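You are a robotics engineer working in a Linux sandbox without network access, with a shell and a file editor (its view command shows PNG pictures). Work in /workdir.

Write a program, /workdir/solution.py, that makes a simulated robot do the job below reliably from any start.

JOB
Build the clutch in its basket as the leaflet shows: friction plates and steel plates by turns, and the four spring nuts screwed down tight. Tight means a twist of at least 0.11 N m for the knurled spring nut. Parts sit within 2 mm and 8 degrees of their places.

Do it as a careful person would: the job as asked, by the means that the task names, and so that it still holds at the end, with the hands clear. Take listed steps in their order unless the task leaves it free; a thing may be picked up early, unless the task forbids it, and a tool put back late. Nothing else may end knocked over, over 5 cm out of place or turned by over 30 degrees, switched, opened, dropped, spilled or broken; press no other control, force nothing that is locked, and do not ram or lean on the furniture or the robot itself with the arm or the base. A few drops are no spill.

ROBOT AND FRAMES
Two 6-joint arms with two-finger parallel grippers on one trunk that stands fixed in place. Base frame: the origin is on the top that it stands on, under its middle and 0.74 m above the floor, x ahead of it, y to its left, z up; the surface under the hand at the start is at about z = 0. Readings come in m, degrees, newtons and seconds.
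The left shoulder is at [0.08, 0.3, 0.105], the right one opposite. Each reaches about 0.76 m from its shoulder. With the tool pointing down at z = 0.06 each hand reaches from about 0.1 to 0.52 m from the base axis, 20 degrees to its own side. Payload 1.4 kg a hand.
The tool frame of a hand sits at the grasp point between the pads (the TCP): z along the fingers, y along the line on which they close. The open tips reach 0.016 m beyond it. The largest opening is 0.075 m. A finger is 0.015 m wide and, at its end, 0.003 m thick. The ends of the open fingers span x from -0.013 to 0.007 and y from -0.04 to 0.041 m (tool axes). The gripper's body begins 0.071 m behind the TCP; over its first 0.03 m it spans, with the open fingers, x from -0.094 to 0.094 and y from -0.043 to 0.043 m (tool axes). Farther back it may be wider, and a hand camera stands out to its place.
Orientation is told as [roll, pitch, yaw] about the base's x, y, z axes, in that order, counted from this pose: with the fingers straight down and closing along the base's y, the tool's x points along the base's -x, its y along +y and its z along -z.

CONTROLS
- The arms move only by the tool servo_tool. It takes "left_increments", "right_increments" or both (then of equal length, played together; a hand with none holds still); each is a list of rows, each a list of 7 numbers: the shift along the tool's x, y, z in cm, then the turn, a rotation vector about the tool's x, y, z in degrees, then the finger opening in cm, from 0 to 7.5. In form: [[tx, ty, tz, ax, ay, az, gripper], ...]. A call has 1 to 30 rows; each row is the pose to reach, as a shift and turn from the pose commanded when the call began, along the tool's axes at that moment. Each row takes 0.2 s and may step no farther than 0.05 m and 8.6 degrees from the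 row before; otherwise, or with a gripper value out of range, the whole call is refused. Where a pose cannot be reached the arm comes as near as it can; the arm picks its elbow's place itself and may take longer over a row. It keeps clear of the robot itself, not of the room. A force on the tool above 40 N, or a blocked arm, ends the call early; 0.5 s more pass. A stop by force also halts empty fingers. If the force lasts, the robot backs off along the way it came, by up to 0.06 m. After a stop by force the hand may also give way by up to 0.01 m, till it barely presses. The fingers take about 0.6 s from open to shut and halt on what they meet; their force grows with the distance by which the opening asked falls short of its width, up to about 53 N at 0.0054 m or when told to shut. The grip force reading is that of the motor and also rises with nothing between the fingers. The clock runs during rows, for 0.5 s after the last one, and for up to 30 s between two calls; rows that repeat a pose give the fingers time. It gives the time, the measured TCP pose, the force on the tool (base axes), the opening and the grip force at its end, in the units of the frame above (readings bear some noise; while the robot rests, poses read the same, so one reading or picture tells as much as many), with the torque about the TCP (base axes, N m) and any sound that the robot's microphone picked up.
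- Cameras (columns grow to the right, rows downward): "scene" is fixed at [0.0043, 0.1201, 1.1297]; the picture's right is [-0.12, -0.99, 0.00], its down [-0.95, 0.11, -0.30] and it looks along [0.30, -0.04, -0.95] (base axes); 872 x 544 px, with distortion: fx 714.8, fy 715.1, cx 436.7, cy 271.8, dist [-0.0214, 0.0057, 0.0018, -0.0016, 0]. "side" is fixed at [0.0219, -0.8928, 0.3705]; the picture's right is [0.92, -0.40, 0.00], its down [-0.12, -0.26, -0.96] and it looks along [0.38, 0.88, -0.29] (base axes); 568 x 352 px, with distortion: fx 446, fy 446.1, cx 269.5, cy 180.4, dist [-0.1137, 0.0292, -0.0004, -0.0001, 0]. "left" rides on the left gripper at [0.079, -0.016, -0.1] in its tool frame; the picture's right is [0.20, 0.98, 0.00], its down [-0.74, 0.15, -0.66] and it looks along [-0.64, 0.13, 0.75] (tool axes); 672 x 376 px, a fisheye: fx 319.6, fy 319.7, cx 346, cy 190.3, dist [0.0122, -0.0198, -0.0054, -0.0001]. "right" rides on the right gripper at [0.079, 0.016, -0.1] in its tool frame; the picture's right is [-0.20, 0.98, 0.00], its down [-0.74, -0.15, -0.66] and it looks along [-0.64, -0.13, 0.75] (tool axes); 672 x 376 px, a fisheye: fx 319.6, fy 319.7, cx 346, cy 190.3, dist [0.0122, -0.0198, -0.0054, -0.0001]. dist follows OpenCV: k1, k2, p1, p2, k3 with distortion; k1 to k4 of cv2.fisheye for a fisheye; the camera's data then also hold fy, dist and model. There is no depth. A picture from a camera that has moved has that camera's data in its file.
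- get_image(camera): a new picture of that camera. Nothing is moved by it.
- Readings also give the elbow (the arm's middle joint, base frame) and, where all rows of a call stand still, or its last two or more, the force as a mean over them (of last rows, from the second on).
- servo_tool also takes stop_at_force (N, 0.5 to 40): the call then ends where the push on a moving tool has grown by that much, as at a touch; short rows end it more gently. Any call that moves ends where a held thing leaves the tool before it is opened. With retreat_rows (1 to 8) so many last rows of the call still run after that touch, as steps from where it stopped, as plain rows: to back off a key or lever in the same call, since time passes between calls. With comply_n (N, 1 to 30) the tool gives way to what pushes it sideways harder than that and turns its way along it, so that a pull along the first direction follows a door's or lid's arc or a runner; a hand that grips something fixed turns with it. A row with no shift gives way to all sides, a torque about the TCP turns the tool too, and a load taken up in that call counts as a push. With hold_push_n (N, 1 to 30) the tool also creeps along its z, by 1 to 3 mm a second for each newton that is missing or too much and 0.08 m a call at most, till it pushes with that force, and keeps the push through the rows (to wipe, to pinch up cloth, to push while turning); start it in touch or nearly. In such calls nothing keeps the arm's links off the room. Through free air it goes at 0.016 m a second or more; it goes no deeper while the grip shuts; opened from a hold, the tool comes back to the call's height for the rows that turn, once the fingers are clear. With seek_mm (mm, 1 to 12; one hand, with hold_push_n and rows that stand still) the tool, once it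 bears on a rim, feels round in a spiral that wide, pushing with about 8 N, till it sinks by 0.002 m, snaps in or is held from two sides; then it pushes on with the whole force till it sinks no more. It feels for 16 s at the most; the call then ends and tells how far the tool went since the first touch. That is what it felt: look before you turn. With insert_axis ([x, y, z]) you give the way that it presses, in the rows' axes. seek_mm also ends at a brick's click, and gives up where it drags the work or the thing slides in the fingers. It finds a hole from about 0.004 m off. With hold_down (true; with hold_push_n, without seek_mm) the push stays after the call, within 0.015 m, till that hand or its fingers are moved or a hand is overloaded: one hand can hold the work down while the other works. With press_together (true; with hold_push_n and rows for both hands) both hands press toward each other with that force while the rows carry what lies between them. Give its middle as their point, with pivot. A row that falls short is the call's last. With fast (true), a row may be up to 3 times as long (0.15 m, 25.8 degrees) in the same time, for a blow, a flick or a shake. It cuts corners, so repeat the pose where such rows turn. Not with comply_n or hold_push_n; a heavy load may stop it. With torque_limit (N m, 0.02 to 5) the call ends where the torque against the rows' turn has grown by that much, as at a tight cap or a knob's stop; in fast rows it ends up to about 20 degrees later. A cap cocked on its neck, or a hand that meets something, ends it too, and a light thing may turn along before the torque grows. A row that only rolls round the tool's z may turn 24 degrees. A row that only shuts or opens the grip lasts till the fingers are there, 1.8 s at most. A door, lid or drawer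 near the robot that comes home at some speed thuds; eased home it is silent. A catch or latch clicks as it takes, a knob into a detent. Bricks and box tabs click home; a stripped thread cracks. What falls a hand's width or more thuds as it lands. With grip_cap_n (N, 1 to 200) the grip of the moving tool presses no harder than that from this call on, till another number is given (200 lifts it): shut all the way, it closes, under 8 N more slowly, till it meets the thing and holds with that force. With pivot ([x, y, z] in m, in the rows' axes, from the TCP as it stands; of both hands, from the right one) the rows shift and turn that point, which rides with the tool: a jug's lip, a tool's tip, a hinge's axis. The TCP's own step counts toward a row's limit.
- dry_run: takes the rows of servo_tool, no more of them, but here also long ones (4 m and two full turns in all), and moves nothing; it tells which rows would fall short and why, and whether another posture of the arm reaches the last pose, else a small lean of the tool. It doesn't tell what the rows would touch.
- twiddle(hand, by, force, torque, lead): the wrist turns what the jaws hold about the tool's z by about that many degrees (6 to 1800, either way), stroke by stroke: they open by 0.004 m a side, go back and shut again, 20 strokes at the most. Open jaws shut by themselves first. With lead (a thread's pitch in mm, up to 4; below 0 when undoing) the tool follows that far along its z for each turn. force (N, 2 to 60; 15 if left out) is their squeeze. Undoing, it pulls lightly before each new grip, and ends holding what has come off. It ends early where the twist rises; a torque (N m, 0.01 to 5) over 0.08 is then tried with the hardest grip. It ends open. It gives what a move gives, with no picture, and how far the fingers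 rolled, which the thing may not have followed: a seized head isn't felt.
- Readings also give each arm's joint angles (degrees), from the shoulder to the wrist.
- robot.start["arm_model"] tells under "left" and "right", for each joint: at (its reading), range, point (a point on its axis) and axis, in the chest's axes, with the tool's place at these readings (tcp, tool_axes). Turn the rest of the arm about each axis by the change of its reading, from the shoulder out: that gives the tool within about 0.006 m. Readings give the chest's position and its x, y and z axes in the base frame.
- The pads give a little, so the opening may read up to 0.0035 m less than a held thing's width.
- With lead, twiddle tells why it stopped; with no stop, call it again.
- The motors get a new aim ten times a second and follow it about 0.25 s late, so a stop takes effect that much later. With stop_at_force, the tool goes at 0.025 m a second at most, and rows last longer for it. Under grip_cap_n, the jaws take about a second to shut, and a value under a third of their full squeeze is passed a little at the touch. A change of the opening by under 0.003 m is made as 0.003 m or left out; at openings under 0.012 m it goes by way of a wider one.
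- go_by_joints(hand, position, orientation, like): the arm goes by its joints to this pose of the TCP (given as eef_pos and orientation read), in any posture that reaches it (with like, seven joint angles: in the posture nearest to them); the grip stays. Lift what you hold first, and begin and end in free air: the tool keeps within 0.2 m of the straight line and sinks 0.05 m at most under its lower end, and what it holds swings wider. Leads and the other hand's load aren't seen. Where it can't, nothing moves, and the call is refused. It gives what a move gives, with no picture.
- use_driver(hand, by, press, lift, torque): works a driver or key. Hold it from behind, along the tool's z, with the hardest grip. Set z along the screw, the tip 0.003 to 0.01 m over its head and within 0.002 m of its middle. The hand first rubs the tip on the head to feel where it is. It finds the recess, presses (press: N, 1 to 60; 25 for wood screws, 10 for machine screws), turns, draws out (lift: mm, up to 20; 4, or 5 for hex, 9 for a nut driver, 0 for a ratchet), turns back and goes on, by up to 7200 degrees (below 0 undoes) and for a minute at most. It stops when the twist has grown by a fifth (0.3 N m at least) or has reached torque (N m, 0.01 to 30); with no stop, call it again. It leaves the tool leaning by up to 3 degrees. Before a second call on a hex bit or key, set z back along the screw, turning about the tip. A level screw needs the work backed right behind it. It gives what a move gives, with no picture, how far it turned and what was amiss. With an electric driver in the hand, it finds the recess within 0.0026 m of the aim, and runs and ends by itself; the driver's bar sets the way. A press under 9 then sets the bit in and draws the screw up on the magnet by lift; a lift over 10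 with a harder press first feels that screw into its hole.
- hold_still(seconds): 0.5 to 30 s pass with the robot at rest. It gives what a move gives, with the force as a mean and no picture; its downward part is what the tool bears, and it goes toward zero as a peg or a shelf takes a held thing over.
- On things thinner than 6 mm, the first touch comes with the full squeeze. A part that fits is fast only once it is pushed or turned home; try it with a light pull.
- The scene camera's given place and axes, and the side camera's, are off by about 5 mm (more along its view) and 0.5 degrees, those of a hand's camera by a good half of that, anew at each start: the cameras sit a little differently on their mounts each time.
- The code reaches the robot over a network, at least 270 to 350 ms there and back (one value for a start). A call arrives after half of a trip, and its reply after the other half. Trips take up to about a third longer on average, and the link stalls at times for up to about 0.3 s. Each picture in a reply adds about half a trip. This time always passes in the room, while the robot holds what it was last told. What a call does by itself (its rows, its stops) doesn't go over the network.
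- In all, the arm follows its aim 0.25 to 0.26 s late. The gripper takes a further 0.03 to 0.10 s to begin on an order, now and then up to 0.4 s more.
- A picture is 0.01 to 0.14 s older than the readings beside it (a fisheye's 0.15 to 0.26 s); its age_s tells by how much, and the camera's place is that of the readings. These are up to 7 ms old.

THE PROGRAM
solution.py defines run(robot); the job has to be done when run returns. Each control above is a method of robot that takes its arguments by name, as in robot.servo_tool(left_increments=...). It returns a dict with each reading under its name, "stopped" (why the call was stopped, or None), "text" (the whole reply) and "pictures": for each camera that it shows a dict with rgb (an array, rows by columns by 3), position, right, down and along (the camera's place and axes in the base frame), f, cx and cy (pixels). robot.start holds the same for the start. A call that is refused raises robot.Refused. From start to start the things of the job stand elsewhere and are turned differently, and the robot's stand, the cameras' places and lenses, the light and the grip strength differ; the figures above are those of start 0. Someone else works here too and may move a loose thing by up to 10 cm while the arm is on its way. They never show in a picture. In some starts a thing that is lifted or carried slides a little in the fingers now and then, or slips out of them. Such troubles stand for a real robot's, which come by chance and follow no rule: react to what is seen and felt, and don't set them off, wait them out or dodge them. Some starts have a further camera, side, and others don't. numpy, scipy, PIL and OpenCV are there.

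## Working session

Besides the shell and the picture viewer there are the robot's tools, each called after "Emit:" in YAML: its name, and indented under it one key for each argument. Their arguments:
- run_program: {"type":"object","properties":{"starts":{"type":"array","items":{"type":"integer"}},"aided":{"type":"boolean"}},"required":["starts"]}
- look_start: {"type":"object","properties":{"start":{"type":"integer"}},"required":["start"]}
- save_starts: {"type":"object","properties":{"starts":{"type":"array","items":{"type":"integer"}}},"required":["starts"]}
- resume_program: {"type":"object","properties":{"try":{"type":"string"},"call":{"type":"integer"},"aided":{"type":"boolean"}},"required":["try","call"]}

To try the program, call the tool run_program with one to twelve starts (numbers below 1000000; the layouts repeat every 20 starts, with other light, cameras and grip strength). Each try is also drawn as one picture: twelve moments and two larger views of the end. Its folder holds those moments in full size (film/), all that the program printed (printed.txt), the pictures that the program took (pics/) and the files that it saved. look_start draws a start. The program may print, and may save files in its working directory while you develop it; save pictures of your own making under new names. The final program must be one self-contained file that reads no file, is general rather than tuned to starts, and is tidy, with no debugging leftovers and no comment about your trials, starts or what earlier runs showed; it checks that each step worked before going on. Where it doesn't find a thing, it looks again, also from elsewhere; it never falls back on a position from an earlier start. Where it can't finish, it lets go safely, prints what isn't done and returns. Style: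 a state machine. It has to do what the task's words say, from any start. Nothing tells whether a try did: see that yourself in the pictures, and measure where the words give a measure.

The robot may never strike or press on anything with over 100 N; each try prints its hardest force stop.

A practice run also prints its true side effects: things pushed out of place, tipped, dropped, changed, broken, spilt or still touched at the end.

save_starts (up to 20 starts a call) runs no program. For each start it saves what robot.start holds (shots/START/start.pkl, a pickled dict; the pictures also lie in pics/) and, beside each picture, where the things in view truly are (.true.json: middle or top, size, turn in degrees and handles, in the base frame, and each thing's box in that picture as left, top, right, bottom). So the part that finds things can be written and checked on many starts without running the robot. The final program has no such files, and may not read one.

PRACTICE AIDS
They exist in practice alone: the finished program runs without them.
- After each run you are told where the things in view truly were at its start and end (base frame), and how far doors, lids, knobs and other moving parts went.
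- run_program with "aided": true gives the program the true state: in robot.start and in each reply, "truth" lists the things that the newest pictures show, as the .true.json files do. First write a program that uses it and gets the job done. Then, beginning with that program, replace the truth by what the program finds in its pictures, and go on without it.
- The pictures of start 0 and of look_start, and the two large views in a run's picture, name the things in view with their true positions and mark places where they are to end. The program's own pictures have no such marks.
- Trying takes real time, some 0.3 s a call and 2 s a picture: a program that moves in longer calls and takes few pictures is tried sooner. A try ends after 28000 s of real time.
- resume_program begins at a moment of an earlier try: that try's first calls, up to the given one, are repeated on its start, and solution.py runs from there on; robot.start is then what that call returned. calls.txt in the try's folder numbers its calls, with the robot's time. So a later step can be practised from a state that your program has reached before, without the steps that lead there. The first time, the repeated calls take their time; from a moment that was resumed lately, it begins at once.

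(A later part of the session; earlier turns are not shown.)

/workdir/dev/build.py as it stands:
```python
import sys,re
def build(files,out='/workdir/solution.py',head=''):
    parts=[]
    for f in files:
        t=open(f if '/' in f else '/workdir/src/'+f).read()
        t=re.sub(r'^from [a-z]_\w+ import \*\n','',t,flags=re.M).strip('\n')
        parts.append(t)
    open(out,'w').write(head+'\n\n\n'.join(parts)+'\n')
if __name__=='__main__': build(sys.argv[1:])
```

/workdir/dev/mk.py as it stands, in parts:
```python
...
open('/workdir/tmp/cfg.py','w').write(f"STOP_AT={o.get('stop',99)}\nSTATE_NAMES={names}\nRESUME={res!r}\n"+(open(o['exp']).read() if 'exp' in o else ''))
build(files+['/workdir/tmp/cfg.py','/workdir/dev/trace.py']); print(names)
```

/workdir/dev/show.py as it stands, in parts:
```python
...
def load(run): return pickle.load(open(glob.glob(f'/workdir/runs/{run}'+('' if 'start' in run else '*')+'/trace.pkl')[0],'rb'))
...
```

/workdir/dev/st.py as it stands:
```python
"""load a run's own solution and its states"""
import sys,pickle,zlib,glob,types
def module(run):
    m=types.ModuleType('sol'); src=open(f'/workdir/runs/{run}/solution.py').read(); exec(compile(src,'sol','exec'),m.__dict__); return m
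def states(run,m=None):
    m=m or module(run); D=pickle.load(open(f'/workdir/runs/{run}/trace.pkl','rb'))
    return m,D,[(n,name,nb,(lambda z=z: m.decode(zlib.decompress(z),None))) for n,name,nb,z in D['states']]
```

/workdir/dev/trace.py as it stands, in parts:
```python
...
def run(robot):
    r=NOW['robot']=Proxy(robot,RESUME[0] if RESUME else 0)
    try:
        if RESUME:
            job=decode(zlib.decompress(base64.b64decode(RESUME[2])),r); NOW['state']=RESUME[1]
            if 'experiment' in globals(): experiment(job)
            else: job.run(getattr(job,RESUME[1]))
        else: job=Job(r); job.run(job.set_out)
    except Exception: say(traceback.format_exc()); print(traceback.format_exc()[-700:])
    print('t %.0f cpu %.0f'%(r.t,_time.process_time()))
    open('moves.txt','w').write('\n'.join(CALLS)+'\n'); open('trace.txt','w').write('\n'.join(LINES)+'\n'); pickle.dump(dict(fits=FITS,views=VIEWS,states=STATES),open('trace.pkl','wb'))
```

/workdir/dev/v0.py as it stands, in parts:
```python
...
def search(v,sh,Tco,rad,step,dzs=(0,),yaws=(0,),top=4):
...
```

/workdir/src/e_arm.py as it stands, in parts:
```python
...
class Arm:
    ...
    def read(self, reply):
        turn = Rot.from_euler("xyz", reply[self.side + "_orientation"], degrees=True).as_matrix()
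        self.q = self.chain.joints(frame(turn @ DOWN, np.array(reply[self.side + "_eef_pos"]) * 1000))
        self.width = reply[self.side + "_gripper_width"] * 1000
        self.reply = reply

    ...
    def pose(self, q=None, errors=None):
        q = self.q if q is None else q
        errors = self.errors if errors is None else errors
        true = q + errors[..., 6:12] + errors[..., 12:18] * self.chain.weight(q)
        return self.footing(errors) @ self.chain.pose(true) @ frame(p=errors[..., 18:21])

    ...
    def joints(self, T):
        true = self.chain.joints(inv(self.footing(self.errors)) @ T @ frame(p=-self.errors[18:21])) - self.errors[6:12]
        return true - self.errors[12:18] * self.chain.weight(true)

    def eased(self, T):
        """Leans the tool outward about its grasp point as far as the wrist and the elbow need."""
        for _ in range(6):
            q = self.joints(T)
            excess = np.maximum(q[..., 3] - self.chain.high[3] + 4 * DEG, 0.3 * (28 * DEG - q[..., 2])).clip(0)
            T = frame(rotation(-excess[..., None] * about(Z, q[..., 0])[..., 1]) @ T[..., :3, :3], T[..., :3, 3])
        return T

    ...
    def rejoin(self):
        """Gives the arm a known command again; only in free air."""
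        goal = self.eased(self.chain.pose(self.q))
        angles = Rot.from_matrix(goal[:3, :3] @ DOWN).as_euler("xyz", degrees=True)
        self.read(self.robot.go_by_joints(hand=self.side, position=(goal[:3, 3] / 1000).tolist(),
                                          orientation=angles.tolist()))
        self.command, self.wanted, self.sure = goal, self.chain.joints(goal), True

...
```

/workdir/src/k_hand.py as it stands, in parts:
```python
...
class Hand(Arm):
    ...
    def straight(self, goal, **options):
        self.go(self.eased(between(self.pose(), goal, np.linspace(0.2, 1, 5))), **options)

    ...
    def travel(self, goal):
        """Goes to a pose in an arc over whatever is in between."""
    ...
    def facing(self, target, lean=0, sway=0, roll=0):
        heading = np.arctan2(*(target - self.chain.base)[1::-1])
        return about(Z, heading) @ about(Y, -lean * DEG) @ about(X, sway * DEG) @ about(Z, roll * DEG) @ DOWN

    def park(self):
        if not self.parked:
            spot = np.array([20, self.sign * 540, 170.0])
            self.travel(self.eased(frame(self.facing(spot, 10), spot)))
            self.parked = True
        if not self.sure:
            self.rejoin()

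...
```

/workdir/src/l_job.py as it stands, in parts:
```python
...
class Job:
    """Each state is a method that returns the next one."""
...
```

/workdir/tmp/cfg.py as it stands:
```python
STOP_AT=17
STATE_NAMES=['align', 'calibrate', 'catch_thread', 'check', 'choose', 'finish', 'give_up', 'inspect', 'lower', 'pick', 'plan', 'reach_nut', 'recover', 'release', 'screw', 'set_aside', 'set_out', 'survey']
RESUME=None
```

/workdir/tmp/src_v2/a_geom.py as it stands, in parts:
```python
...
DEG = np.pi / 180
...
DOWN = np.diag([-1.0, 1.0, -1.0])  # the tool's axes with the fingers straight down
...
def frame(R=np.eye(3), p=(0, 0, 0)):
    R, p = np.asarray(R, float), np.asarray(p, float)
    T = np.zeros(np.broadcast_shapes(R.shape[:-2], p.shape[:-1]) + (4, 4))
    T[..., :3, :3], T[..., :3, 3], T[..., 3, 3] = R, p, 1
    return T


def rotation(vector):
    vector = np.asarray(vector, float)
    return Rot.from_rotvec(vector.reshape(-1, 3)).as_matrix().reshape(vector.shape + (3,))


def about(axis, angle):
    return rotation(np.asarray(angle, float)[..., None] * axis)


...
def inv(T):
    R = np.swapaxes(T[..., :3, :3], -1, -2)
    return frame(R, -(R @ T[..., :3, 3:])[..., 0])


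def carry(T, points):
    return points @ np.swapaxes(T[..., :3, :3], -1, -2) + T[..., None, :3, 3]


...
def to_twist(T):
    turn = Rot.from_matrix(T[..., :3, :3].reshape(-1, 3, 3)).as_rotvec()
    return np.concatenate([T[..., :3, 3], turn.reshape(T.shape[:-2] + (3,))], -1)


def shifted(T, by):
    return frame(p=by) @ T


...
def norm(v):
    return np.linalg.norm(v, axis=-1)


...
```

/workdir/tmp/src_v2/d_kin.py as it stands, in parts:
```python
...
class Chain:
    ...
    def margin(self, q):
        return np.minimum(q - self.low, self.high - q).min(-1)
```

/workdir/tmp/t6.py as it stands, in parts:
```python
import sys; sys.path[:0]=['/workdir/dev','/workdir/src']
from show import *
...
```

View /workdir/tmp/a.png

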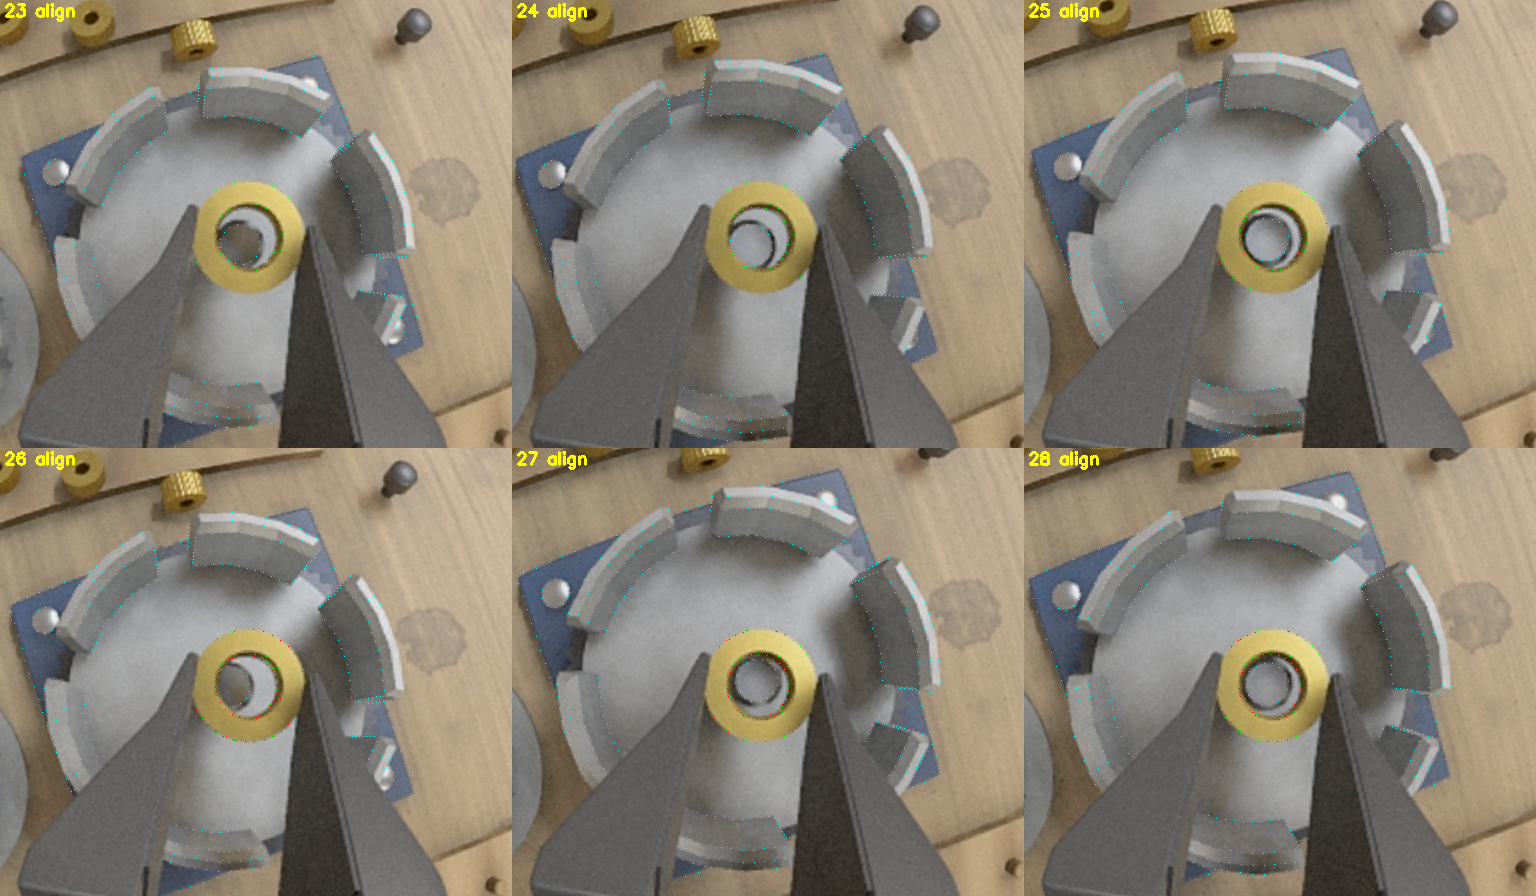

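```bash
cd /workdir; grep -v "^    v" runs/023_start23/trace.txt | sed -n '/bearing #11/,$p' | cut -c1-160 | head -30; python3 - <<'E'
import re
L=open('/workdir/runs/023_start23/moves.txt').read().split('\n')
for l in L:
    if l and 376<=int(l.split()[0])<=404: print(re.sub(r' ff .*?M \[.*?\]','',l)[:230])
E
```

```text
385 t967 choose bearing #11
385 t967 inspect 
390 t982 plan 
  TROUBLE the right arm stopped short: out of its reach
392 t995 recover 
395 t1001 survey 
397 t1003 choose bearing #11
397 t1003 inspect 
402 t1017 plan 
    left final cost 1.7 at [ 131.6 -200.9    6. ] tilt 0 lean 10/10 goal z 87 gap 6 held [-4. -0. 16.] 2s
404 t1030 pick 
  TROUBLE the left arm stopped short: out of its reach
410 t1048 recover 
  TROUBLE the left arm stopped short: out of its reach
413 t1052 recover 
  TROUBLE the left arm stopped short: out of its reach
416 t1056 recover 
  TROUBLE the left arm stopped short: out of its reach
419 t1060 recover 
  TROUBLE the left arm stopped short: out of its reach
422 t1064 recover 
  TROUBLE the left arm stopped short: out of its reach
425 t1068 recover 
  TROUBLE the left arm stopped short: out of its reach
428 t1073 recover 
  TROUBLE the left arm stopped short: out of its reach
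431 t1077 give_up 
  TROUBLE the left arm stopped short: out of its reach
376 t940.0 lower servo r r10 g0.00 [325.8 -43.6 125.3] [-0.6, -8.5, 90.2] w 34.7  LAG [0.4 0.3 5.2] q [-0.1 -1.4  0.7 -0.9  0.3  0.4] sag [ 0.  -0.4 -0.5  0.2 -0.   0. ]
377 t944.9 lower servo r r20 g0.00 [324.6 -42.9  93.7] [-0.9, -8.7, 90.5] w 34.7  LAG [1.1 1.6 5.4] q [ 0.1 -0.8 -0.1 -0.2 -0.1  0.1] sag [ 0.  -0.4 -0.5  0.2 -0.   0. ]
378 t947.5 release servo r r6 g3.92 [324.5 -43.3  93.4] [-0.8, -8.6, 90.4] w 39.8  LAG [1.2 2.  5.7] q [ 0.2 -0.8 -0.1 -0.3 -0.1  0.2] sag [ 0.  -0.4 -0.5  0.2 -0.   0. ]
379 t949.8 release servo r r7 g3.92 [323.9 -46.9 117. ] [-0.6, -8.2, 90.2] w 39.8  LAG [ 1.9 -0.9  6.2] q [-0.4 -0.9 -0.2  0.   0.2  0.6] sag [ 0.1  0.1 -0.3  0.1 -0.1 -0. ]
380 t952.0 release servo r r7 g3.92 [323.9 -47.6 135.1] [-0.7, -8.5, 90.3] w 39.8  LAG [ 1.4 -0.4  4.6] q [-0.3 -0.6 -0.3  0.1  0.2  0.5] sag [ 0.1  0.1 -0.3  0.1 -0.1 -0. ]
381 t955.9 check servo r r15 g7.50 [303.8 -33.8 145.9] [-7.7, 23.0, 145.3] w 74.8  LAG [ 0.3 -0.1  2.8] q [ 0.1 -0.5  0.1 -0.2 -0.3  0.3] sag [-0.1 -0.  -0.1 -0.  -0.1  0.1]
383 t964.2 survey servo r r30 g7.50 [ 144.1 -544.8  167.1] [-9.5, -6.7, -47.3] w 74.8 
384 t967.3 survey servo r r11 g7.50 [  19.7 -535.9  173.2] [-2.6, -10.4, -99.6] w 74.8  LAG [-0.7  1.3  0.6] q [-0.5 -0.2  0.   0.2  0.5 -0. ] sag [-0.1 -0.  -0.1  0.  -0.   0.1]
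386 t973.7 inspect servo r r24 g7.50 [ 137.1 -204.1   66.5] [-0.5, -0.5, -16.5] w 74.8  LAG [-3.   0.1 -2. ] q [ 0.9 -0.4  0.7 -0.2 -0.  -0.5] sag [-0.2  0.2 -0.2  0.   0.1  0.2]
388 t980.8 inspect servo r r30 g7.50 [ 122.6 -181.5   75.4] [2.5, 20.0, 154.5] w 74.8 
389 t981.8 inspect servo r r1 g7.50 [ 122.6 -181.5   75.4] [2.5, 20.0, 154.5] w 74.8  LAG [ -7.1  -2.6 -12. ] q [ 4.3 -0.2  3.2 -2.1  0.1  1.6] sag [ 0.3  0.1  0.1  0.  -0.2 -0.1]
391 t992.0 plan servo r r30 g7.50 [ 155.1 -481.3  149.5] [-5.6, -2.2, -42.6] w 74.8 
392 t995.2 plan servo r r12 g7.50 [   3.9 -528.2  167.1] [-2.4, -8.1, -102.1] w 74.8  LAG [ 25.5 -11.5  -3.9] q [ 6.2  0.3  0.6 -2.   0.1 -1. ] sag [ 2.5  0.3  1.8 -1.2  0.2  0.8]
393 t997.3 recover servo r r6 g7.50 [   4.  -528.3  167.1] [-2.4, -8.2, -102.1] w 74.8  LAG [-0.1  0.1 -0. ] q [-0.   0.1 -0.1  0.1  0.   0. ] sag [ 2.5  0.3  1.8 -1.2  0.2  0.8]
394 t999.9 recover servo r r9 g7.50 [  13.1 -529.6  183. ] [-2.2, -7.5, -99.5] w 74.8  LAG [ 2.   2.2 -0.2] q [ 0.5 -0.   0.1  0.5 -0.1  0.1] sag [ 2.5  0.3  1.8 -1.2  0.2  0.8]
395 t1001.0 recover go_by r r0 g0.00 [  12.7 -529.4  183.1] [-2.2, -7.5, -99.6] w 74.8 
396 t1003.0 survey servo r r6 g7.50 [  24.  -533.7  169.8] [-2.5, -9.6, -98.0] w 74.8  LAG [ 0.2 -0.4  0. ] q [ 0.3 -0.3  0.3 -0.4 -0.4 -0.3] sag [ 1.3 -0.2  1.  -0.3 -0.   0.5]
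398 t1008.9 inspect servo r r23 g7.50 [ 139.2 -203.8   65.4] [-0.5, -0.5, -16.4] w 74.8  LAG [-7.6 -0.5 -3.2] q [ 2.  -1.1  1.3  0.1 -0.2 -1. ] sag [ 0.6  0.   0.4 -0.2 -0.1  0.1]
400 t1016.2 inspect servo r r30 g7.50 [ 123.7 -183.2   71.9] [2.9, 20.6, 157.2] w 74.5 
401 t1017.3 inspect servo r r1 g7.50 [ 123.7 -183.2   71.9] [2.9, 20.6, 157.2] w 74.5  LAG [-9.3 -3.  -9.2] q [ 4.5 -0.1  2.4 -1.4  0.6 -0.3] sag [ 1.3 -0.4  0.7  0.1 -0.3 -0.4]
403 t1026.9 plan servo r r30 g7.50 [ 167.5 -476.7  148.3] [-5.6, -2.2, -41.5] w 74.8 
404 t1030.1 plan servo r r12 g7.50 [  18.3 -531.5  169.3] [-2.1, -8.7, -101.3] w 74.8  LAG [12.9 -7.1 -4.4] q [ 3.   0.4  0.6 -1.6  0.4  0.1] sag [ 2.5  0.1  1.5 -0.7  0.4 -0.5]
```

```bash
cd /workdir; ls runs/023_start23; sed -n '386,392p' runs/023_start23/calls.txt | cut -c1-400; python3 - <<'E'
import sys; sys.path[:0]=['/workdir/dev']
from st import *
m,D,S=states('023_start23')
for n,name,nb,f in S:
    if n in (390,392,410,413): 
        j=f()
        for h in j.hands:
            if h.reply.get('text'): print(n,name,h.side,h.reply['text'][:330].replace('\n',' | '), (h.q/m.DEG).round(0),(h.chain.low/m.DEG).round(0),(h.chain.high/m.DEG).round(0),h.chain.base)
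import re
L=open('/workdir/runs/023_start23/moves.txt').read().split('\n')
for l in L:
    if l and 405<=int(l.split()[0])<=416: print(re.sub(r' M \[.*?\]','',l)[:250])
E
```

```text
calls.txt
film
film.png
moves.txt
pics
printed.txt
solution.py
trace.pkl
trace.txt
386 973.7 s servo_tool
387 974.0 s get_image
388 980.8 s servo_tool
389 981.8 s servo_tool
390 982.2 s get_image
391 992.0 s servo_tool
392 995.2 s servo_tool
390 plan left time: 895.7 | left_eef_pos: [0.0212, 0.5297, 0.1699] | left_orientation: [-0.5, -7.4, 99.0] | left_wrist_force: [0.8, 2.7, 1.1] | left_mean force: [0.54, 1.23, 0.14] | left_torque: [0.02, 0.06, 0.02] | left_gripper_width: 0.0751 | left_finger_force: 0.2 | left_joint angles: [-99.9, -4.8, 0.0, 98.2, 79.2, 89.4, -0.9] | left_elbow: [0.06, 0.2978, 0 [100. -95.  84.  93.  -1.  -1.] [-173. -178.  -12.  -74.  -88. -118.] [148.  28. 161. 102.  88. 118.] [ 60.1 300.1 105. ]
390 plan right time: 981.8 | left_eef_pos: [0.0206, 0.5287, 0.1701] | left_orientation: [-0.6, -7.4, 99.2] | left_wrist_force: [1.0, 0.4, 0.1] | left_mean force: [0.29, 0.63, 0.06] | left_torque: [0.02, 0.04, -0.03] | left_gripper_width: 0.0751 | left_finger_force: 0.1 | left_joint angles: [-100.1, -5.0, 0.0, 98.3, 79.3, 89.3, -0.9] | left_elbow: [0.0611, 0.297 [  98. -107.  123.   88.  -15.   54.] [-148. -178.  -12.  -74.  -88. -118.] [173.  28. 161. 102.  88. 118.] [  60.1 -299.9  105. ]
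392 recover left time: 895.7 | left_eef_pos: [0.0212, 0.5297, 0.1699] | left_orientation: [-0.5, -7.4, 99.0] | left_wrist_force: [0.8, 2.7, 1.1] | left_mean force: [0.54, 1.23, 0.14] | left_torque: [0.02, 0.06, 0.02] | left_gripper_width: 0.0751 | left_finger_force: 0.2 | left_joint angles: [-99.9, -4.8, 0.0, 98.2, 79.2, 89.4, -0.9] | left_elbow: [0.06, 0.2978, 0 [100. -95.  84.  93.  -1.  -1.] [-173. -178.  -12.  -74.  -88. -118.] [148.  28. 161. 102.  88. 118.] [ 60.1 300.1 105. ]
392 recover right time: 995.2 | left_eef_pos: [0.0206, 0.5287, 0.1702] | left_orientation: [-0.6, -7.4, 99.2] | left_wrist_force: [-0.7, 0.9, -0.8] | left_mean force: [-0.16, 0.56, 0.05] | left_torque: [0.04, 0.02, 0.02] | left_gripper_width: 0.0751 | left_finger_force: 0.0 | left_joint angles: [-100.1, -5.1, 0.0, 98.3, 79.4, 89.3, -0.8] | left_elbow: [0.0611, 0.2 [-102.  -95.   85.   92.   -2.    0.] [-148. -178.  -12.  -74.  -88. -118.] [173.  28. 161. 102.  88. 118.] [  60.1 -299.9  105. ]
410 recover left time: 1047.7 | left_eef_pos: [0.1385, -0.1907, 0.0553] | left_orientation: [-1.2, 8.3, 162.2] | left_wrist_force: [-0.8, 8.6, 0.9] | left_torque: [-0.09, 0.09, 0.02] | left_gripper_width: 0.0381 | left_finger_force: 0.0 | left_joint angles: [88.4, 49.1, 0.0, 52.6, 76.7, 98.2, -109.4] | left_elbow: [0.066, 0.0808, 0.2779] | left hand out of reach, [ -88.  -41.   39.   91.    8. -109.] [-173. -178.  -12.  -74.  -88. -118.] [148.  28. 161. 102.  88. 118.] [ 60.1 300.1 105. ]
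410 recover right time: 1030.1 | left_eef_pos: [0.021, 0.5286, 0.1703] | left_orientation: [-0.6, -7.4, 99.3] | left_wrist_force: [0.3, -0.2, -0.1] | left_mean force: [-0.16, 0.65, -0.16] | left_torque: [0.02, 0.0, 0.01] | left_gripper_width: 0.0751 | left_finger_force: 0.1 | left_joint angles: [-100.1, -5.1, 0.0, 98.3, 79.4, 89.3, -0.8] | left_elbow: [0.0611, 0.2 [-99. -96.  85.  92.  -2.  -2.] [-148. -178.  -12.  -74.  -88. -118.] [173.  28. 161. 102.  88. 118.] [  60.1 -299.9  105. ]
413 recover left time: 1051.9 | left_eef_pos: [0.1388, -0.1907, 0.0555] | left_orientation: [-1.2, 8.3, 162.2] | left_wrist_force: [-0.9, 2.9, 0.2] | left_torque: [-0.07, -0.01, -0.02] | left_gripper_width: 0.0381 | left_finger_force: 0.1 | left_joint angles: [88.4, 49.1, 0.0, 52.5, 76.7, 98.2, -109.4] | left_elbow: [0.066, 0.0808, 0.2779] | left hand out of reac [ -88.  -41.   39.   91.    8. -109.] [-173. -178.  -12.  -74.  -88. -118.] [148.  28. 161. 102.  88. 118.] [ 60.1 300.1 105. ]
413 recover right time: 1030.1 | left_eef_pos: [0.021, 0.5286, 0.1703] | left_orientation: [-0.6, -7.4, 99.3] | left_wrist_force: [0.3, -0.2, -0.1] | left_mean force: [-0.16, 0.65, -0.16] | left_torque: [0.02, 0.0, 0.01] | left_gripper_width: 0.0751 | left_finger_force: 0.1 | left_joint angles: [-100.1, -5.1, 0.0, 98.3, 79.4, 89.3, -0.8] | left_elbow: [0.0611, 0.2 [-99. -96.  85.  92.  -2.  -2.] [-148. -178.  -12.  -74.  -88. -118.] [173.  28. 161. 102.  88. 118.] [  60.1 -299.9  105. ]
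405 t1037.2 pick servo l r30 g3.78 [454.4 179.3 151.2] [8.0, 3.2, -97.6] w 38.1 ff 0 F [1.3, -0.2, 0.6] 
406 t1041.6 pick servo l r18 g3.78 [ 137.  -189.8  106.3] [9.6, 12.3, 164.4] w 38.1 ff 0 F [-0.6, 8.4, -2.0]  LAG [-0.5 -2.3 -3.3] q [-0.1  1.  -1.   0.4  0.3 -0.4] sag [ 0.2 -0.2  0.2 -0.2  0.  -0.1]
407 t1044.2 pick servo l r9 g3.78 [ 135.8 -189.7   59.5] [-1.9, 8.0, 162.1] w 38.1 ff 0 F [-0.7, 6.6, -0.9]  LAG [-1.  -1.3 -5. ] q [-0.1  1.1 -1.   0.4 -0.1 -0.1] sag [ 0.2 -0.2  0.2 -0.2  0.  -0.1]
409 t1046.4 pick servo l r7 g3.78 [ 138.5 -190.8   55.4] [-1.1, 8.3, 162.2] w 38.1 ff 0 F [-1.4, -4.2, 3.9]  LAG [  2.9   1.9 -19.3] q [ 0.5  1.   2.3 -2.2 -0.5 -0.4] sag [ 0.1  0.3 -0.3  0.   0.2  0. ]
410 t1047.7 pick servo l r11 g3.78 [ 138.5 -190.7   55.3] [-1.2, 8.3, 162.2] w 38.1 ff 0 F [-0.8, 8.6, 0.9]  LAG [  5.5   4.4 -53.2] q [ 1.   2.7  6.9 -7.2 -1.  -0.9] sag [ 0.2  0.8  1.1 -1.2 -0.2 -0.1]
411 t1049.8 recover servo l r6 g3.78 [ 138.7 -190.7   55.5] [-1.2, 8.3, 162.2] w 38.1 ff 0 F [-0.8, 3.4, 0.7]  LAG [-0.2  0.  -0.2] q [-0.  -0.   0.1 -0.   0.   0. ] sag [ 0.2  0.8  1.1 -1.2 -0.2 -0.1]
412 t1050.8 recover servo l r7 g3.78 [ 138.8 -190.7   55.5] [-1.2, 8.3, 162.2] w 38.1 ff 0 F [-0.6, 3.1, 0.3]  LAG [-3.9  1.2 10.3] q [-0.4  1.6 -5.3  4.9 -0.1  0.7] sag [ 0.2  0.8  1.1 -1.2 -0.2 -0.1]
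413 t1051.9 recover servo l r11 g3.78 [ 138.8 -190.7   55.5] [-1.2, 8.3, 162.2] w 38.1 ff 0 F [-0.9, 2.9, 0.2]  LAG [-2.9  0.3 62.6] q [ -0.6 -21.7  26.4 -24.6   0.7   0.8] sag [ 0.2  0.8  1.1 -1.2 -0.2 -0.1]
414 t1053.9 recover servo l r6 g3.78 [ 138.9 -190.7   55.4] [-1.2, 8.3, 162.2] w 38.1 ff 0 F [-0.8, 3.6, 0.9]  LAG [-0.1  0.   0.1] q [-0.  0. -0.  0.  0.  0.] sag [ 0.2  0.8  1.1 -1.2 -0.2 -0.1]
415 t1055.0 recover servo l r7 g3.78 [ 139.  -190.7   55.4] [-1.2, 8.3, 162.2] w 38.1 ff 0 F [-0.4, 2.9, -0.1]  LAG [-3.9  1.2 10.3] q [-0.4  1.6 -5.3  4.9 -0.1  0.7] sag [ 0.2  0.8  1.1 -1.2 -0.2 -0.1]
416 t1056.0 recover servo l r11 g3.78 [ 139.  -190.7   55.4] [-1.2, 8.3, 162.2] w 38.1 ff 0 F [0.5, 2.4, 1.2]  LAG [-2.9  0.3 62.7] q [ -0.6 -21.7  26.3 -24.6   0.7   0.8] sag [ 0.2  0.8  1.1 -1.2 -0.2 -0.1]
```

```bash
cd /workdir; python3 - <<'E'
import sys; sys.path[:0]=['/workdir/dev']
from st import *
m,D,S=states('023_start23')
for n,name,nb,f in S:
    if n in (390,392,410,413,82): 
        j=f()
        for h in j.hands:
            r=h.reply
            print(n,name,h.side,[l for l in r['text'].split('\n') if not l.startswith(('left_','right_','time','chest'))], [k for k in r if not k.startswith(('left_','right_','time','chest'))])
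E
python3 dev/show.py 023_start23:87 1 1.3 full >/dev/null 2>&1; ls runs/023_start23/film
```

```text
82 recover left ["left joints allow a turn about the tool's z of: [220.0, -20.0]"] ['stopped', 'text', "left joints allow a turn about the tool's z of"]
82 recover right ["right joints allow a turn about the tool's z of: [120.0, -120.0]"] ['stopped', 'text', "right joints allow a turn about the tool's z of"]
390 plan left ["left joints allow a turn about the tool's z of: [120.0, -120.0]"] ['stopped', 'text', "left joints allow a turn about the tool's z of"]
390 plan right ["right joints allow a turn about the tool's z of: [0.0, -20.0]"] ['stopped', 'text', "right joints allow a turn about the tool's z of"]
392 recover left ["left joints allow a turn about the tool's z of: [120.0, -120.0]"] ['stopped', 'text', "left joints allow a turn about the tool's z of"]
392 recover right ["right joints allow a turn about the tool's z of: [120.0, -120.0]"] ['stopped', 'text', "right joints allow a turn about the tool's z of"]
410 recover left ["left hand out of reach, approached as far as the arm can: row 2 (row 2: the arm would meet the robot's body; short by 0.004 m and 0.0 degrees)", "left joints allow a turn about the tool's z of: [0.0, 0.0]"] ['stopped', 'text', 'left hand out of reach, approached as far as the arm can', "left joints allow a turn about the tool's z of"]
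410 recover right ["right joints allow a turn about the tool's z of: [120.0, -130.0]"] ['stopped', 'text', "right joints allow a turn about the tool's z of"]
413 recover left ["left hand out of reach, approached as far as the arm can: row 1 (row 1: the arm would meet the robot's body; short by 0.016 m and 2.0 degrees)", "left joints allow a turn about the tool's z of: [0.0, 0.0]"] ['stopped', 'text', 'left hand out of reach, approached as far as the arm can', "left joints allow a turn about the tool's z of"]
413 recover right ["right joints allow a turn about the tool's z of: [120.0, -130.0]"] ['stopped', 'text', "right joints allow a turn about the tool's z of"]
00_0s.png
01_30s.png
02_96s.png
03_144s.png
04_236s.png
05_313s.png
06_458s.png
07_596s.png
08_725s.png
09_818s.png
10_968s.png
11_1081s.png
```

View /workdir/runs/023_start23/film.png

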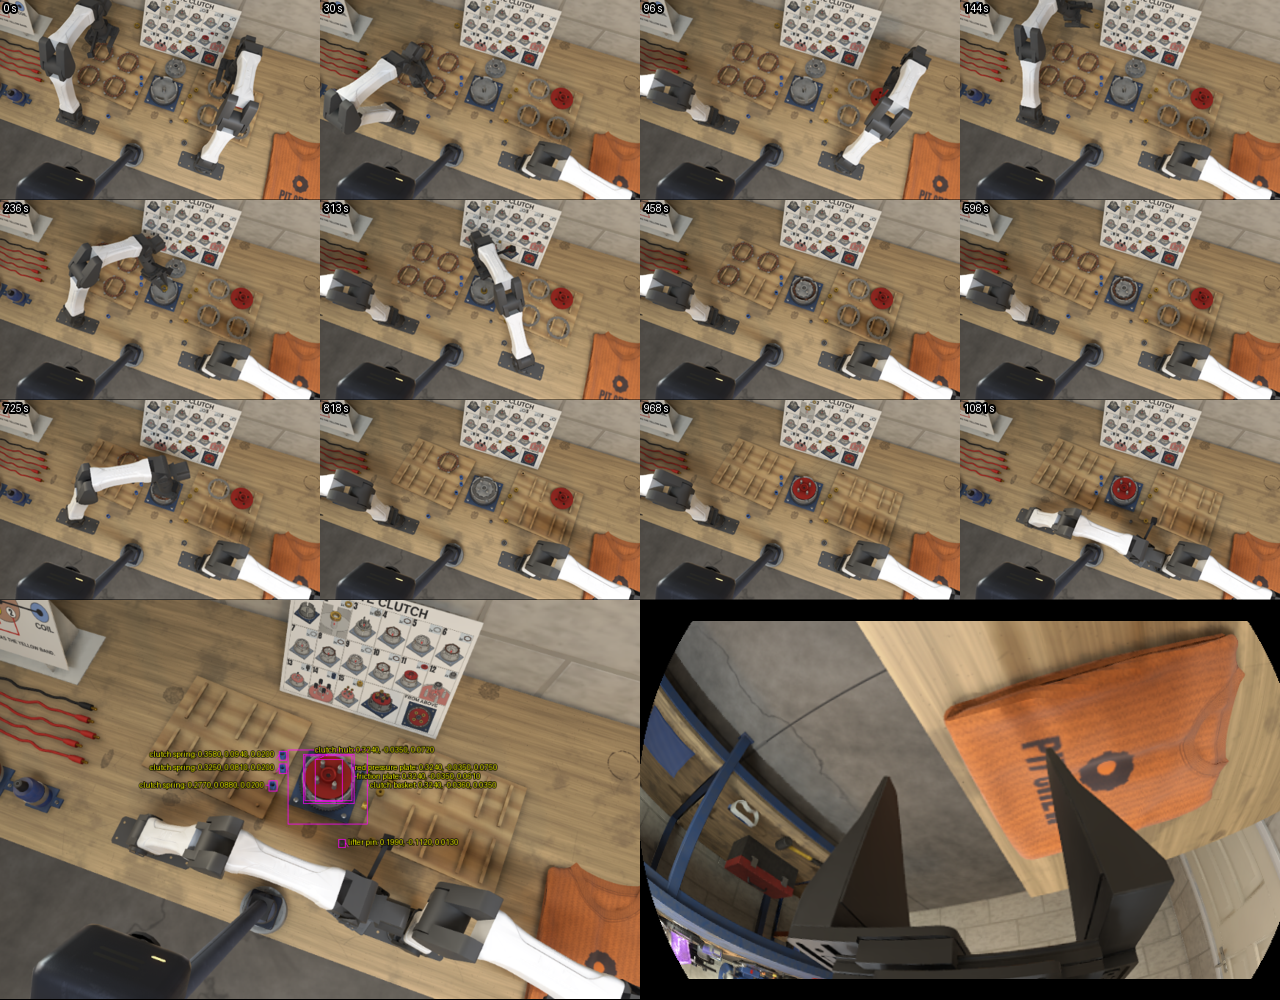

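```bash
cd /workdir; cat > tmp/e.py <<'E'
def experiment(job):
    r=job.robot.r; rng=np.random.default_rng(0); out=[]
    for h in job.hands:
        h.rejoin(); h.straight(shifted(h.pose(),50*Z),rest=0)
    for h in job.hands: h.park()
    for h,N in zip(job.hands,(700,250)):
        spot=np.array([300,h.sign*130,200.]); h.travel(h.eased(frame(h.facing(spot,10),spot))); h.rejoin()
        q0=h.chain.joints(h.command); n=0
        while n<N:
            p=np.array([rng.uniform(60,240),h.sign*rng.uniform(-300,330),rng.uniform(10,150)])
            a=rng.uniform(0,2*np.pi); T=frame(rotation(np.array([np.cos(a),np.sin(a),0])*rng.uniform(0,50)*DEG)@about(Z,rng.uniform(0,2*np.pi))@DOWN,p)
            q=h.chain.joints(T)
            if h.chain.margin(q)<3*DEG or q[2]<28*DEG or norm(h.chain.pose(q)[:3,3]-p)>1: continue
            Q=q0+(q-q0)*(1-np.linspace(1,0,31)[1:,None]**1.7); P=h.chain.pose(Q); st=to_twist(inv(h.command)@P)
            rows=np.c_[st[:,:3]/10,st[:,3:]/DEG,np.full(30,rng.choice([3.,7.5]))]
            try: a=r.dry_run(**{h.side+'_increments':rows.tolist()})['text']
            except r.Refused as e: a='REFUSED '+str(e)
            out.append((h.side,Q,rows[0,6],a)); n+=1
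        h.park()
    pickle.dump((out,[h.chain.__dict__ for h in job.hands],[h.mount for h in job.hands],[h.q for h in job.hands]),open('probe.pkl','wb'))
E
python3 - <<'E'
s=open('/workdir/dev/trace.py').read()
s=s.replace("else: job=Job(r); job.run(job.set_out)","elif 'experiment' in globals(): NOW['state']='exp'; experiment(Job(r))\n        else: job=Job(r); job.run(job.set_out)")
open('/workdir/dev/trace.py','w').write(s)
E
python3 dev/mk.py exp=tmp/e.py >/dev/null
```

```text
(no output)
```

Emit:
run_program:
  starts: [23]

```text
start 23: the program ran to its end; ended at 364 s after 962 calls; force stops 0; side effects: none; picture: runs/024_start23/film.png
truly, at the start (base frame, m): clutch basket middle [0.324, -0.036, 0.035], turned -90.0 degrees; hub spacer middle [0.643, 0.227, 0.004], turned -5.0 degrees; clutch hub middle [0.469, -0.047, 0.032], turned -90.0 degrees; friction plate middle [0.284, 0.342, 0.019], turned -95.0 degrees; steel plate middle [0.285, -0.268, 0.018], turned -94.0 degrees; friction plate middle [0.271, 0.199, 0.019], turned -95.0 degrees; steel plate middle [0.274, -0.412, 0.018], turned -94.0 degrees; friction plate middle [0.427, 0.33, 0.019], turned -95.0 degrees; steel plate middle [0.429, -0.279, 0.018], turned -94.0 degrees; friction plate middle [0.415, 0.186, 0.019], turned -95.0 degrees; red pressure plate middle [0.417, -0.395, 0.029], turned 165.0 degrees; lifter bearing middle [0.127, -0.2, 0.006], turned 16.0 degrees; lifter pin middle [0.199, -0.112, 0.013], turned 38.0 degrees; clutch spring middle [0.128, 0.171, 0.011], turned 22.0 degrees; clutch spring middle [0.276, 0.087, 0.02], turned 83.0 degrees; clutch spring middle [0.324, 0.081, 0.02], turned 72.0 degrees
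truly, at the end (base frame, m): clutch basket middle [0.324, -0.036, 0.035], turned -90.0 degrees; hub spacer middle [0.643, 0.227, 0.004], turned -5.0 degrees; clutch hub middle [0.469, -0.047, 0.032], turned -90.0 degrees; friction plate middle [0.284, 0.342, 0.019], turned -95.0 degrees; steel plate middle [0.285, -0.268, 0.018], turned -94.0 degrees; friction plate middle [0.271, 0.199, 0.019], turned -95.0 degrees; steel plate middle [0.274, -0.412, 0.018], turned -94.0 degrees; friction plate middle [0.427, 0.33, 0.019], turned -95.0 degrees; steel plate middle [0.429, -0.279, 0.018], turned -94.0 degrees; friction plate middle [0.415, 0.186, 0.019], turned -95.0 degrees; red pressure plate middle [0.417, -0.395, 0.029], turned 165.0 degrees; lifter bearing middle [0.127, -0.2, 0.006], turned 16.0 degrees; lifter pin middle [0.199, -0.112, 0.013], turned 38.0 degrees; clutch spring middle [0.128, 0.171, 0.011], turned 22.0 degrees; clutch spring middle [0.276, 0.087, 0.02], turned 83.0 degrees; clutch spring middle [0.324, 0.081, 0.02], turned 72.0 degrees
t 364 cpu 4
```

```bash
cd /workdir; python3 - <<'E'
import pickle,re,collections
out=pickle.load(open('runs/024_start23/probe.pkl','rb'))[0]
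c=collections.Counter(re.sub(r'[-\d.]+','#',o[3])[:260] for o in out)
for k,v in c.most_common(12): print(v,k.replace('\n',' | '))
print([o[3] for o in out if 'body' in o[3]][:2])
E
```

```text
698 every row is in reach
14 left hand would fall short: row #, #, #, # (row #: the arm would meet the robot's body; short by # m and # degrees; no clear posture reaches the last pose from here; it does with the tool turned by [#, #, #] degrees about the base axes)
13 left hand would fall short: row #, #, #, #, #, # (row #: the arm would meet the robot's body; short by # m and # degrees; no clear posture reaches the last pose from here; it does with the tool turned by [#, #, #] degrees about the base axes)
12 left hand would fall short: row #, #, #, #, #, #, #, #, #, #, #, #, # (row #: the arm would meet the robot's body; short by # m and # degrees; no clear posture reaches the last pose from here)
10 left hand would fall short: row #, # (row #: the arm would meet the robot's body; short by # m and # degrees; no clear posture reaches the last pose from here; it does with the tool turned by [#, #, #] degrees about the base axes)
9 left hand would fall short: row #, #, #, #, #, #, #, #, # (row #: the arm would meet the robot's body; short by # m and # degrees; no clear posture reaches the last pose from here)
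9 left hand would fall short: row #, #, #, #, #, #, #, # (row #: the arm would meet the robot's body; short by # m and # degrees; no clear posture reaches the last pose from here)
8 left hand would fall short: row #, #, #, #, #, #, # (row #: the arm would meet the robot's body; short by # m and # degrees; no clear posture reaches the last pose from here; it does with the tool turned by [#, #, #] degrees about the base axes)
7 left hand would fall short: row #, #, #, #, #, #, #, #, #, #, #, # (row #: the arm would meet the robot's body; short by # m and # degrees; no clear posture reaches the last pose from here)
7 left hand would fall short: row #, #, #, #, #, #, # (row #: the arm would meet the robot's body; short by # m and # degrees; no clear posture reaches the last pose from here)
7 left hand would fall short: row #, #, #, #, #, #, #, #, #, #, # (row #: the arm would meet the robot's body; short by # m and # degrees; no clear posture reaches the last pose from here)
7 left hand would fall short: row #, #, #, #, #, #, #, #, #, # (row #: the arm would meet the robot's body; short by # m and # degrees; no clear posture reaches the last pose from here)
["left hand would fall short: row 20, 21, 22, 23, 24, 25, 26, 27, 28, 29, 30 (row 20: the arm would meet the robot's body; short by 0.004 m and 3.0 degrees; another posture of the arm reaches the last pose)", "left hand would fall short: row 22, 23, 24, 25, 26, 27, 28, 29, 30 (row 22: the arm would meet the robot's body; short by 0.01 m and 4.0 degrees; no clear posture reaches the last pose from here)"]
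```

```bash
cd /workdir; cat > tmp/self.py <<'E'
import sys,pickle,re,collections; sys.path[:0]=['/workdir/src']
from d_hand import *
from d_kin import *
np.set_printoptions(suppress=True,linewidth=200,precision=0)
out,chains,mounts,parks=pickle.load(open('/workdir/runs/024_start23/probe.pkl','rb'))
C={}
for s,d in zip(('left','right'),chains): c=object.__new__(Chain); c.__dict__.update(d); C[s]=c
good=[];bad=[]
for side,Q,g,t in out:
    m=re.search(r'\(row (\d+): ([^;]*);',t)
    k=int(m[1])-1 if m else 30
    good+=[(side,q) for q in Q[max(0,k-12):k]]
    if m: bad.append((side,Q[k],m[2],Q[k-1]))
if __name__=='__main__':
    print(collections.Counter(b[2] for b in bad), C['left'].links, C['left'].hand,mounts[0][:3,3])
    def feats(side,q):
        c=C[side]; T,P,A=c.pose(q,axes=True); m=np.array([1,1 if side=='left' else -1,1]); cam=(T@mounts[side=='right'])[:3,3]
        links=np.vstack([np.linspace(P[k],P[k+1],9) for k in(1,2,3)]); axis=np.linspace(P[4],T[:3,3]-70*T[:3,2],6)
        body=carry(T,np.array([[-94,y,z] for y in(-40,40) for z in(-71,-100)],float)); tip=T[:3,3]
        f=[]
        for o in (0*X,c.base,c.base*[1,-1,1]):
            f+=[norm((p.reshape(-1,3)-o)[:,:2]).min() for p in (links,axis,cam,body,tip)]
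        return np.array(f+[cam[2],tip[2],q[2]/DEG,q[3]/DEG])
    G=np.array([feats(*g) for g in good]); B=np.array([feats(*b[:2]) for b in bad])
    print('pole: links axis cam body tip | own | other'); print(G.min(0)); print(np.percentile(G,0.5,axis=0))
    for name,sel in (('pole',B[:,:5].min(1)<110),('own',B[:,6:10].min(1)<150),('other',B[:,10:15].min(1)<130)): print(name,sel.sum())
    for b in B[np.argsort(B[:,:2].min(1))][::4]: print(b)
E
python3 tmp/self.py
```

```text
Counter({"the arm would meet the robot's body": 244, 'the arm would meet the other arm': 8}) [264. 252.  74.] [ 44.  -0. 166.] [  79.  -17. -101.]
pole: links axis cam body tip | own | other
[ 11.  28.  16.   4.  64.   0.  54.   4.  66.  71. 115.  90.  44.  46.  82.  32.  10.  29.   8.]
[ 38.  53.  39.  25.  88.   0.  85.  35.  91.  94. 147. 135. 111.  85. 123.  61.  14.  36.  21.]
pole 92
own 173
other 19
[ 16.  60. 152.  27. 169.  20. 364. 375. 316. 386. 239. 231. 244. 208. 243. 190.  63.  88.  69.]
[ 23.  47. 180.  16. 151.  20. 194. 128. 287. 185. 329. 351. 482. 308. 420. 185. 100. 101.  93.]
[ 30.  60. 175.  54. 150.  20. 207. 225. 183. 182. 332. 362. 403. 359. 421. 197.  85. 104.  97.]
[ 35.  36. 138.  39.  92.  20. 312. 266. 339. 346. 290. 279. 351. 203. 255. 205. 129.  89.  68.]
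[ 42.  42. 132.  60. 129.  20. 252. 177. 343. 245. 276. 291. 423. 254. 365. 134.  40.  98.  77.]
[ 45.  45. 170.   4. 118.  20. 246. 172. 310. 254. 324. 324. 436. 255. 354. 220. 120.  94.  83.]
[ 46.  52. 122.  58.  86.  20. 277. 199. 361. 272. 268. 274. 401. 221. 329. 201.  96.  84.  87.]
[ 53.  53. 144.  20. 124.   0. 253. 311. 207. 306. 355. 316. 312. 326. 308. 275. 147. 102.  78.]
[ 56.  60. 168.   6. 122.  20. 280. 242. 304. 267. 260. 276. 386. 231. 343. 202.  84.  86.  91.]
[ 58.  77. 198.  41. 171.  17. 206. 201. 186. 201. 356. 375. 433. 341. 417. 198.  71. 113.  83.]
[ 64.  84. 209.  43. 171.   1. 160. 111. 245. 149. 367. 387. 513. 340. 453. 181.  98. 108.  93.]
[ 86.  72.  93. 103.  72.  20. 269. 213. 343. 269. 294. 294. 395. 230. 330. 196.  97.  89.  83.]
[ 79. 196. 232. 214. 255.  20. 476. 534. 452. 526. 129. 100.  83. 135. 102. 160. 101.  36.  83.]
[ 83.  83. 197.  27. 145.  13. 283. 270. 307. 343. 319. 306. 383. 222. 278. 134.  63. 112.  43.]
[ 87. 224. 294. 197. 314.  20. 500. 503. 471. 534. 112. 112. 224.  71. 205. 169.  44.  41.  75.]
[ 91. 116. 221. 111. 228.   1. 128.  93. 214. 112. 367. 399. 522. 368. 502. 156.  78. 116.  94.]
[ 92.  92. 180.   6.  88.   2. 253. 207. 289. 294. 349. 338. 418. 251. 309. 161. 103. 107.  60.]
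[185.  96.  48. 180.  71.   3. 194. 261. 205. 297. 430. 351. 343. 363. 304. 183.  67. 139.  25.]
[108. 101.  28. 174. 121.  20. 299. 281. 331. 300. 286. 286. 326. 245. 312. 118.  42.  94.  72.]
[106. 228. 282. 204. 289.  20. 490. 498. 495. 559. 138. 124. 211.  35.  93. 151.  99.  38.  70.]
[113. 192. 154. 257. 194.  20. 461. 452. 474. 461. 153. 149. 152. 144. 151. 126.  30.  36.  91.]
[124. 232. 266. 228. 269.  20. 476. 558. 448. 542. 170. 106.  43. 192.  89. 221. 109.  38.  80.]
[133. 248. 199. 270. 258.  20. 498. 417. 547. 522. 168. 152. 228.  65. 117. 105.  52.  36.  73.]
[139. 139. 261.  79. 185.   1. 155. 130. 179. 158. 427. 427. 519. 365. 453. 137.  31. 129.  69.]
[152. 155. 280. 112. 207.   3. 111.  38. 194. 107. 440. 443. 569. 387. 493. 184.  81. 121.  87.]
[161. 161. 271.  86. 182.   3. 126.  66. 187. 140. 461. 461. 552. 380. 462. 162.  69. 127.  76.]
[174. 170. 222.  90. 155.   1. 147.  90. 228. 212. 455. 438. 511. 352. 401. 113.  84. 131.  52.]
[171. 175. 170. 186. 232.  20. 132. 137. 188.  90. 374. 410. 470. 407. 515. 122.  21. 120.  85.]
[178. 178. 252. 129. 192.   3. 134. 192.  97. 161. 466. 458. 481. 431. 455. 143.  38. 134.  74.]
[185. 185. 228. 138. 226.  20. 158. 108. 237. 120. 363. 393. 505. 362. 497. 179.  50. 111.  91.]
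[186. 190. 164. 213. 237.  20. 127. 143. 176.  88. 396. 427. 464. 430. 519. 147.  55. 119.  93.]
[214. 193. 107. 279. 211.   2. 150. 219. 105. 119. 437. 459. 382. 508. 489. 127.  57. 120.  96.]
[196. 200. 321. 151. 238.   4. 105.  84. 154.  99. 466. 471. 593. 411. 515. 179.  79. 123.  90.]
[202. 202. 242. 155. 210.   1. 162.  82. 256. 165. 435. 435. 525. 367. 463. 116.  19. 125.  64.]
[211. 205. 268. 118. 182.   1. 152.  89. 212. 200. 471. 460. 541. 376. 424. 101.  57. 133.  53.]
[209. 365. 354. 381. 357.   1. 112. 170.  86. 157. 515. 624. 595. 664. 604. 203.  76. 137.  80.]
[214. 214. 308. 175. 287.   1. 109.  31. 187. 132. 485. 485. 595. 429. 542. 175. 101. 124.  83.]
[218. 224. 167. 277. 269.   5. 110. 140. 136.  96. 467. 482. 461. 502. 540. 140.  82. 121.  98.]
[222. 222. 332. 158. 244.   4.  69.  33. 144.  90. 515. 515. 621. 440. 522. 203. 126. 119.  96.]
[227. 227. 335. 166. 280.  19. 132. 128. 163.  96. 432. 455. 592. 427. 550. 171.  55. 119.  93.]
[301. 229. 193. 306. 189.  13. 154. 216.  90. 156. 557. 481. 420. 552. 455. 136.  25. 134.  75.]
[268. 237. 285. 177. 205.   1. 133.  63. 227. 125. 484. 494. 565. 403. 482. 173.  73. 118.  89.]
[257. 240. 300. 159. 217.  20. 129.  76. 215. 108. 463. 479. 574. 402. 498. 149.  49. 120.  88.]
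[268. 245. 305. 169. 214.   4. 121.  55. 205. 118. 495. 503. 586. 413. 491. 174.  86. 118.  92.]
[249. 249. 369. 190. 287.   6.  82. 129. 100. 140. 530. 530. 631. 450. 539. 182.  92. 131.  82.]
[253. 358. 287. 431. 345.   1.  85.  45. 172.  75. 558. 635. 572. 683. 623. 165.  52. 129.  85.]
[261. 261. 263. 271. 318.   0. 113.  52. 210. 110. 493. 500. 551. 485. 581. 169.  81. 121.  89.]
[269. 354. 277. 448. 348.   0. 112. 111. 166. 108. 574. 619. 541. 697. 614. 160.  53. 128.  82.]
[273. 274. 307. 244. 308.   3. 128.  45. 208. 144. 521. 521. 590. 464. 556. 172.  92. 121.  79.]
[306. 278. 229. 323. 264.   1.  99.  80. 166. 113. 585. 547. 521. 547. 529. 165.  63. 131.  80.]
[302. 280. 314. 242. 235.   1. 137.  64. 216. 142. 563. 533. 592. 456. 493. 155.  82. 119.  87.]
[304. 285. 254. 347. 257.   0. 146. 211.  89. 141. 597. 533. 472. 620. 511. 178.  69. 126.  90.]
[287. 351. 339. 345. 328.   3.  99.  37. 185.  88. 592. 621. 629. 578. 599. 188.  81. 121.  92.]
[302. 290. 263. 294. 281.   0.  92.  48. 178.  76. 563. 560. 553. 521. 557. 170.  51. 128.  85.]
[292. 292. 344. 213. 280.   1.  65.  39. 142.  67. 558. 558. 637. 475. 559. 194. 103. 121.  98.]
[295. 305. 284. 297. 306.   2. 149.  68. 241. 155. 542. 542. 562. 494. 550. 151.  59. 122.  73.]
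[297. 342. 329. 327. 334.   4.  80.  23. 165.  71. 600. 617. 623. 567. 611. 211. 101. 119.  97.]
[299. 313. 234. 385. 316.   0.  89.  90. 150.  95. 600. 583. 516. 627. 584. 219. 123. 116.  97.]
[301. 335. 338. 304. 315.   2. 154.  82. 195. 186. 600. 580. 612. 520. 544. 117.  84. 127.  66.]
[303. 340. 305. 337. 352.   3. 109.  25. 183. 139. 599. 604. 594. 569. 607. 176. 118. 120.  80.]
[305. 322. 321. 301. 304.   1. 142.  68. 230. 135. 578. 572. 598. 505. 557. 149.  45. 121.  77.]
[306. 326. 444. 270. 364.   3. 104. 183.  80. 160. 591. 591. 704. 520. 611. 148.  62. 134.  77.]
[307. 349. 329. 330. 343.  20. 129.  84. 193.  87. 589. 598. 601. 556. 617. 145.  18. 120.  83.]
```

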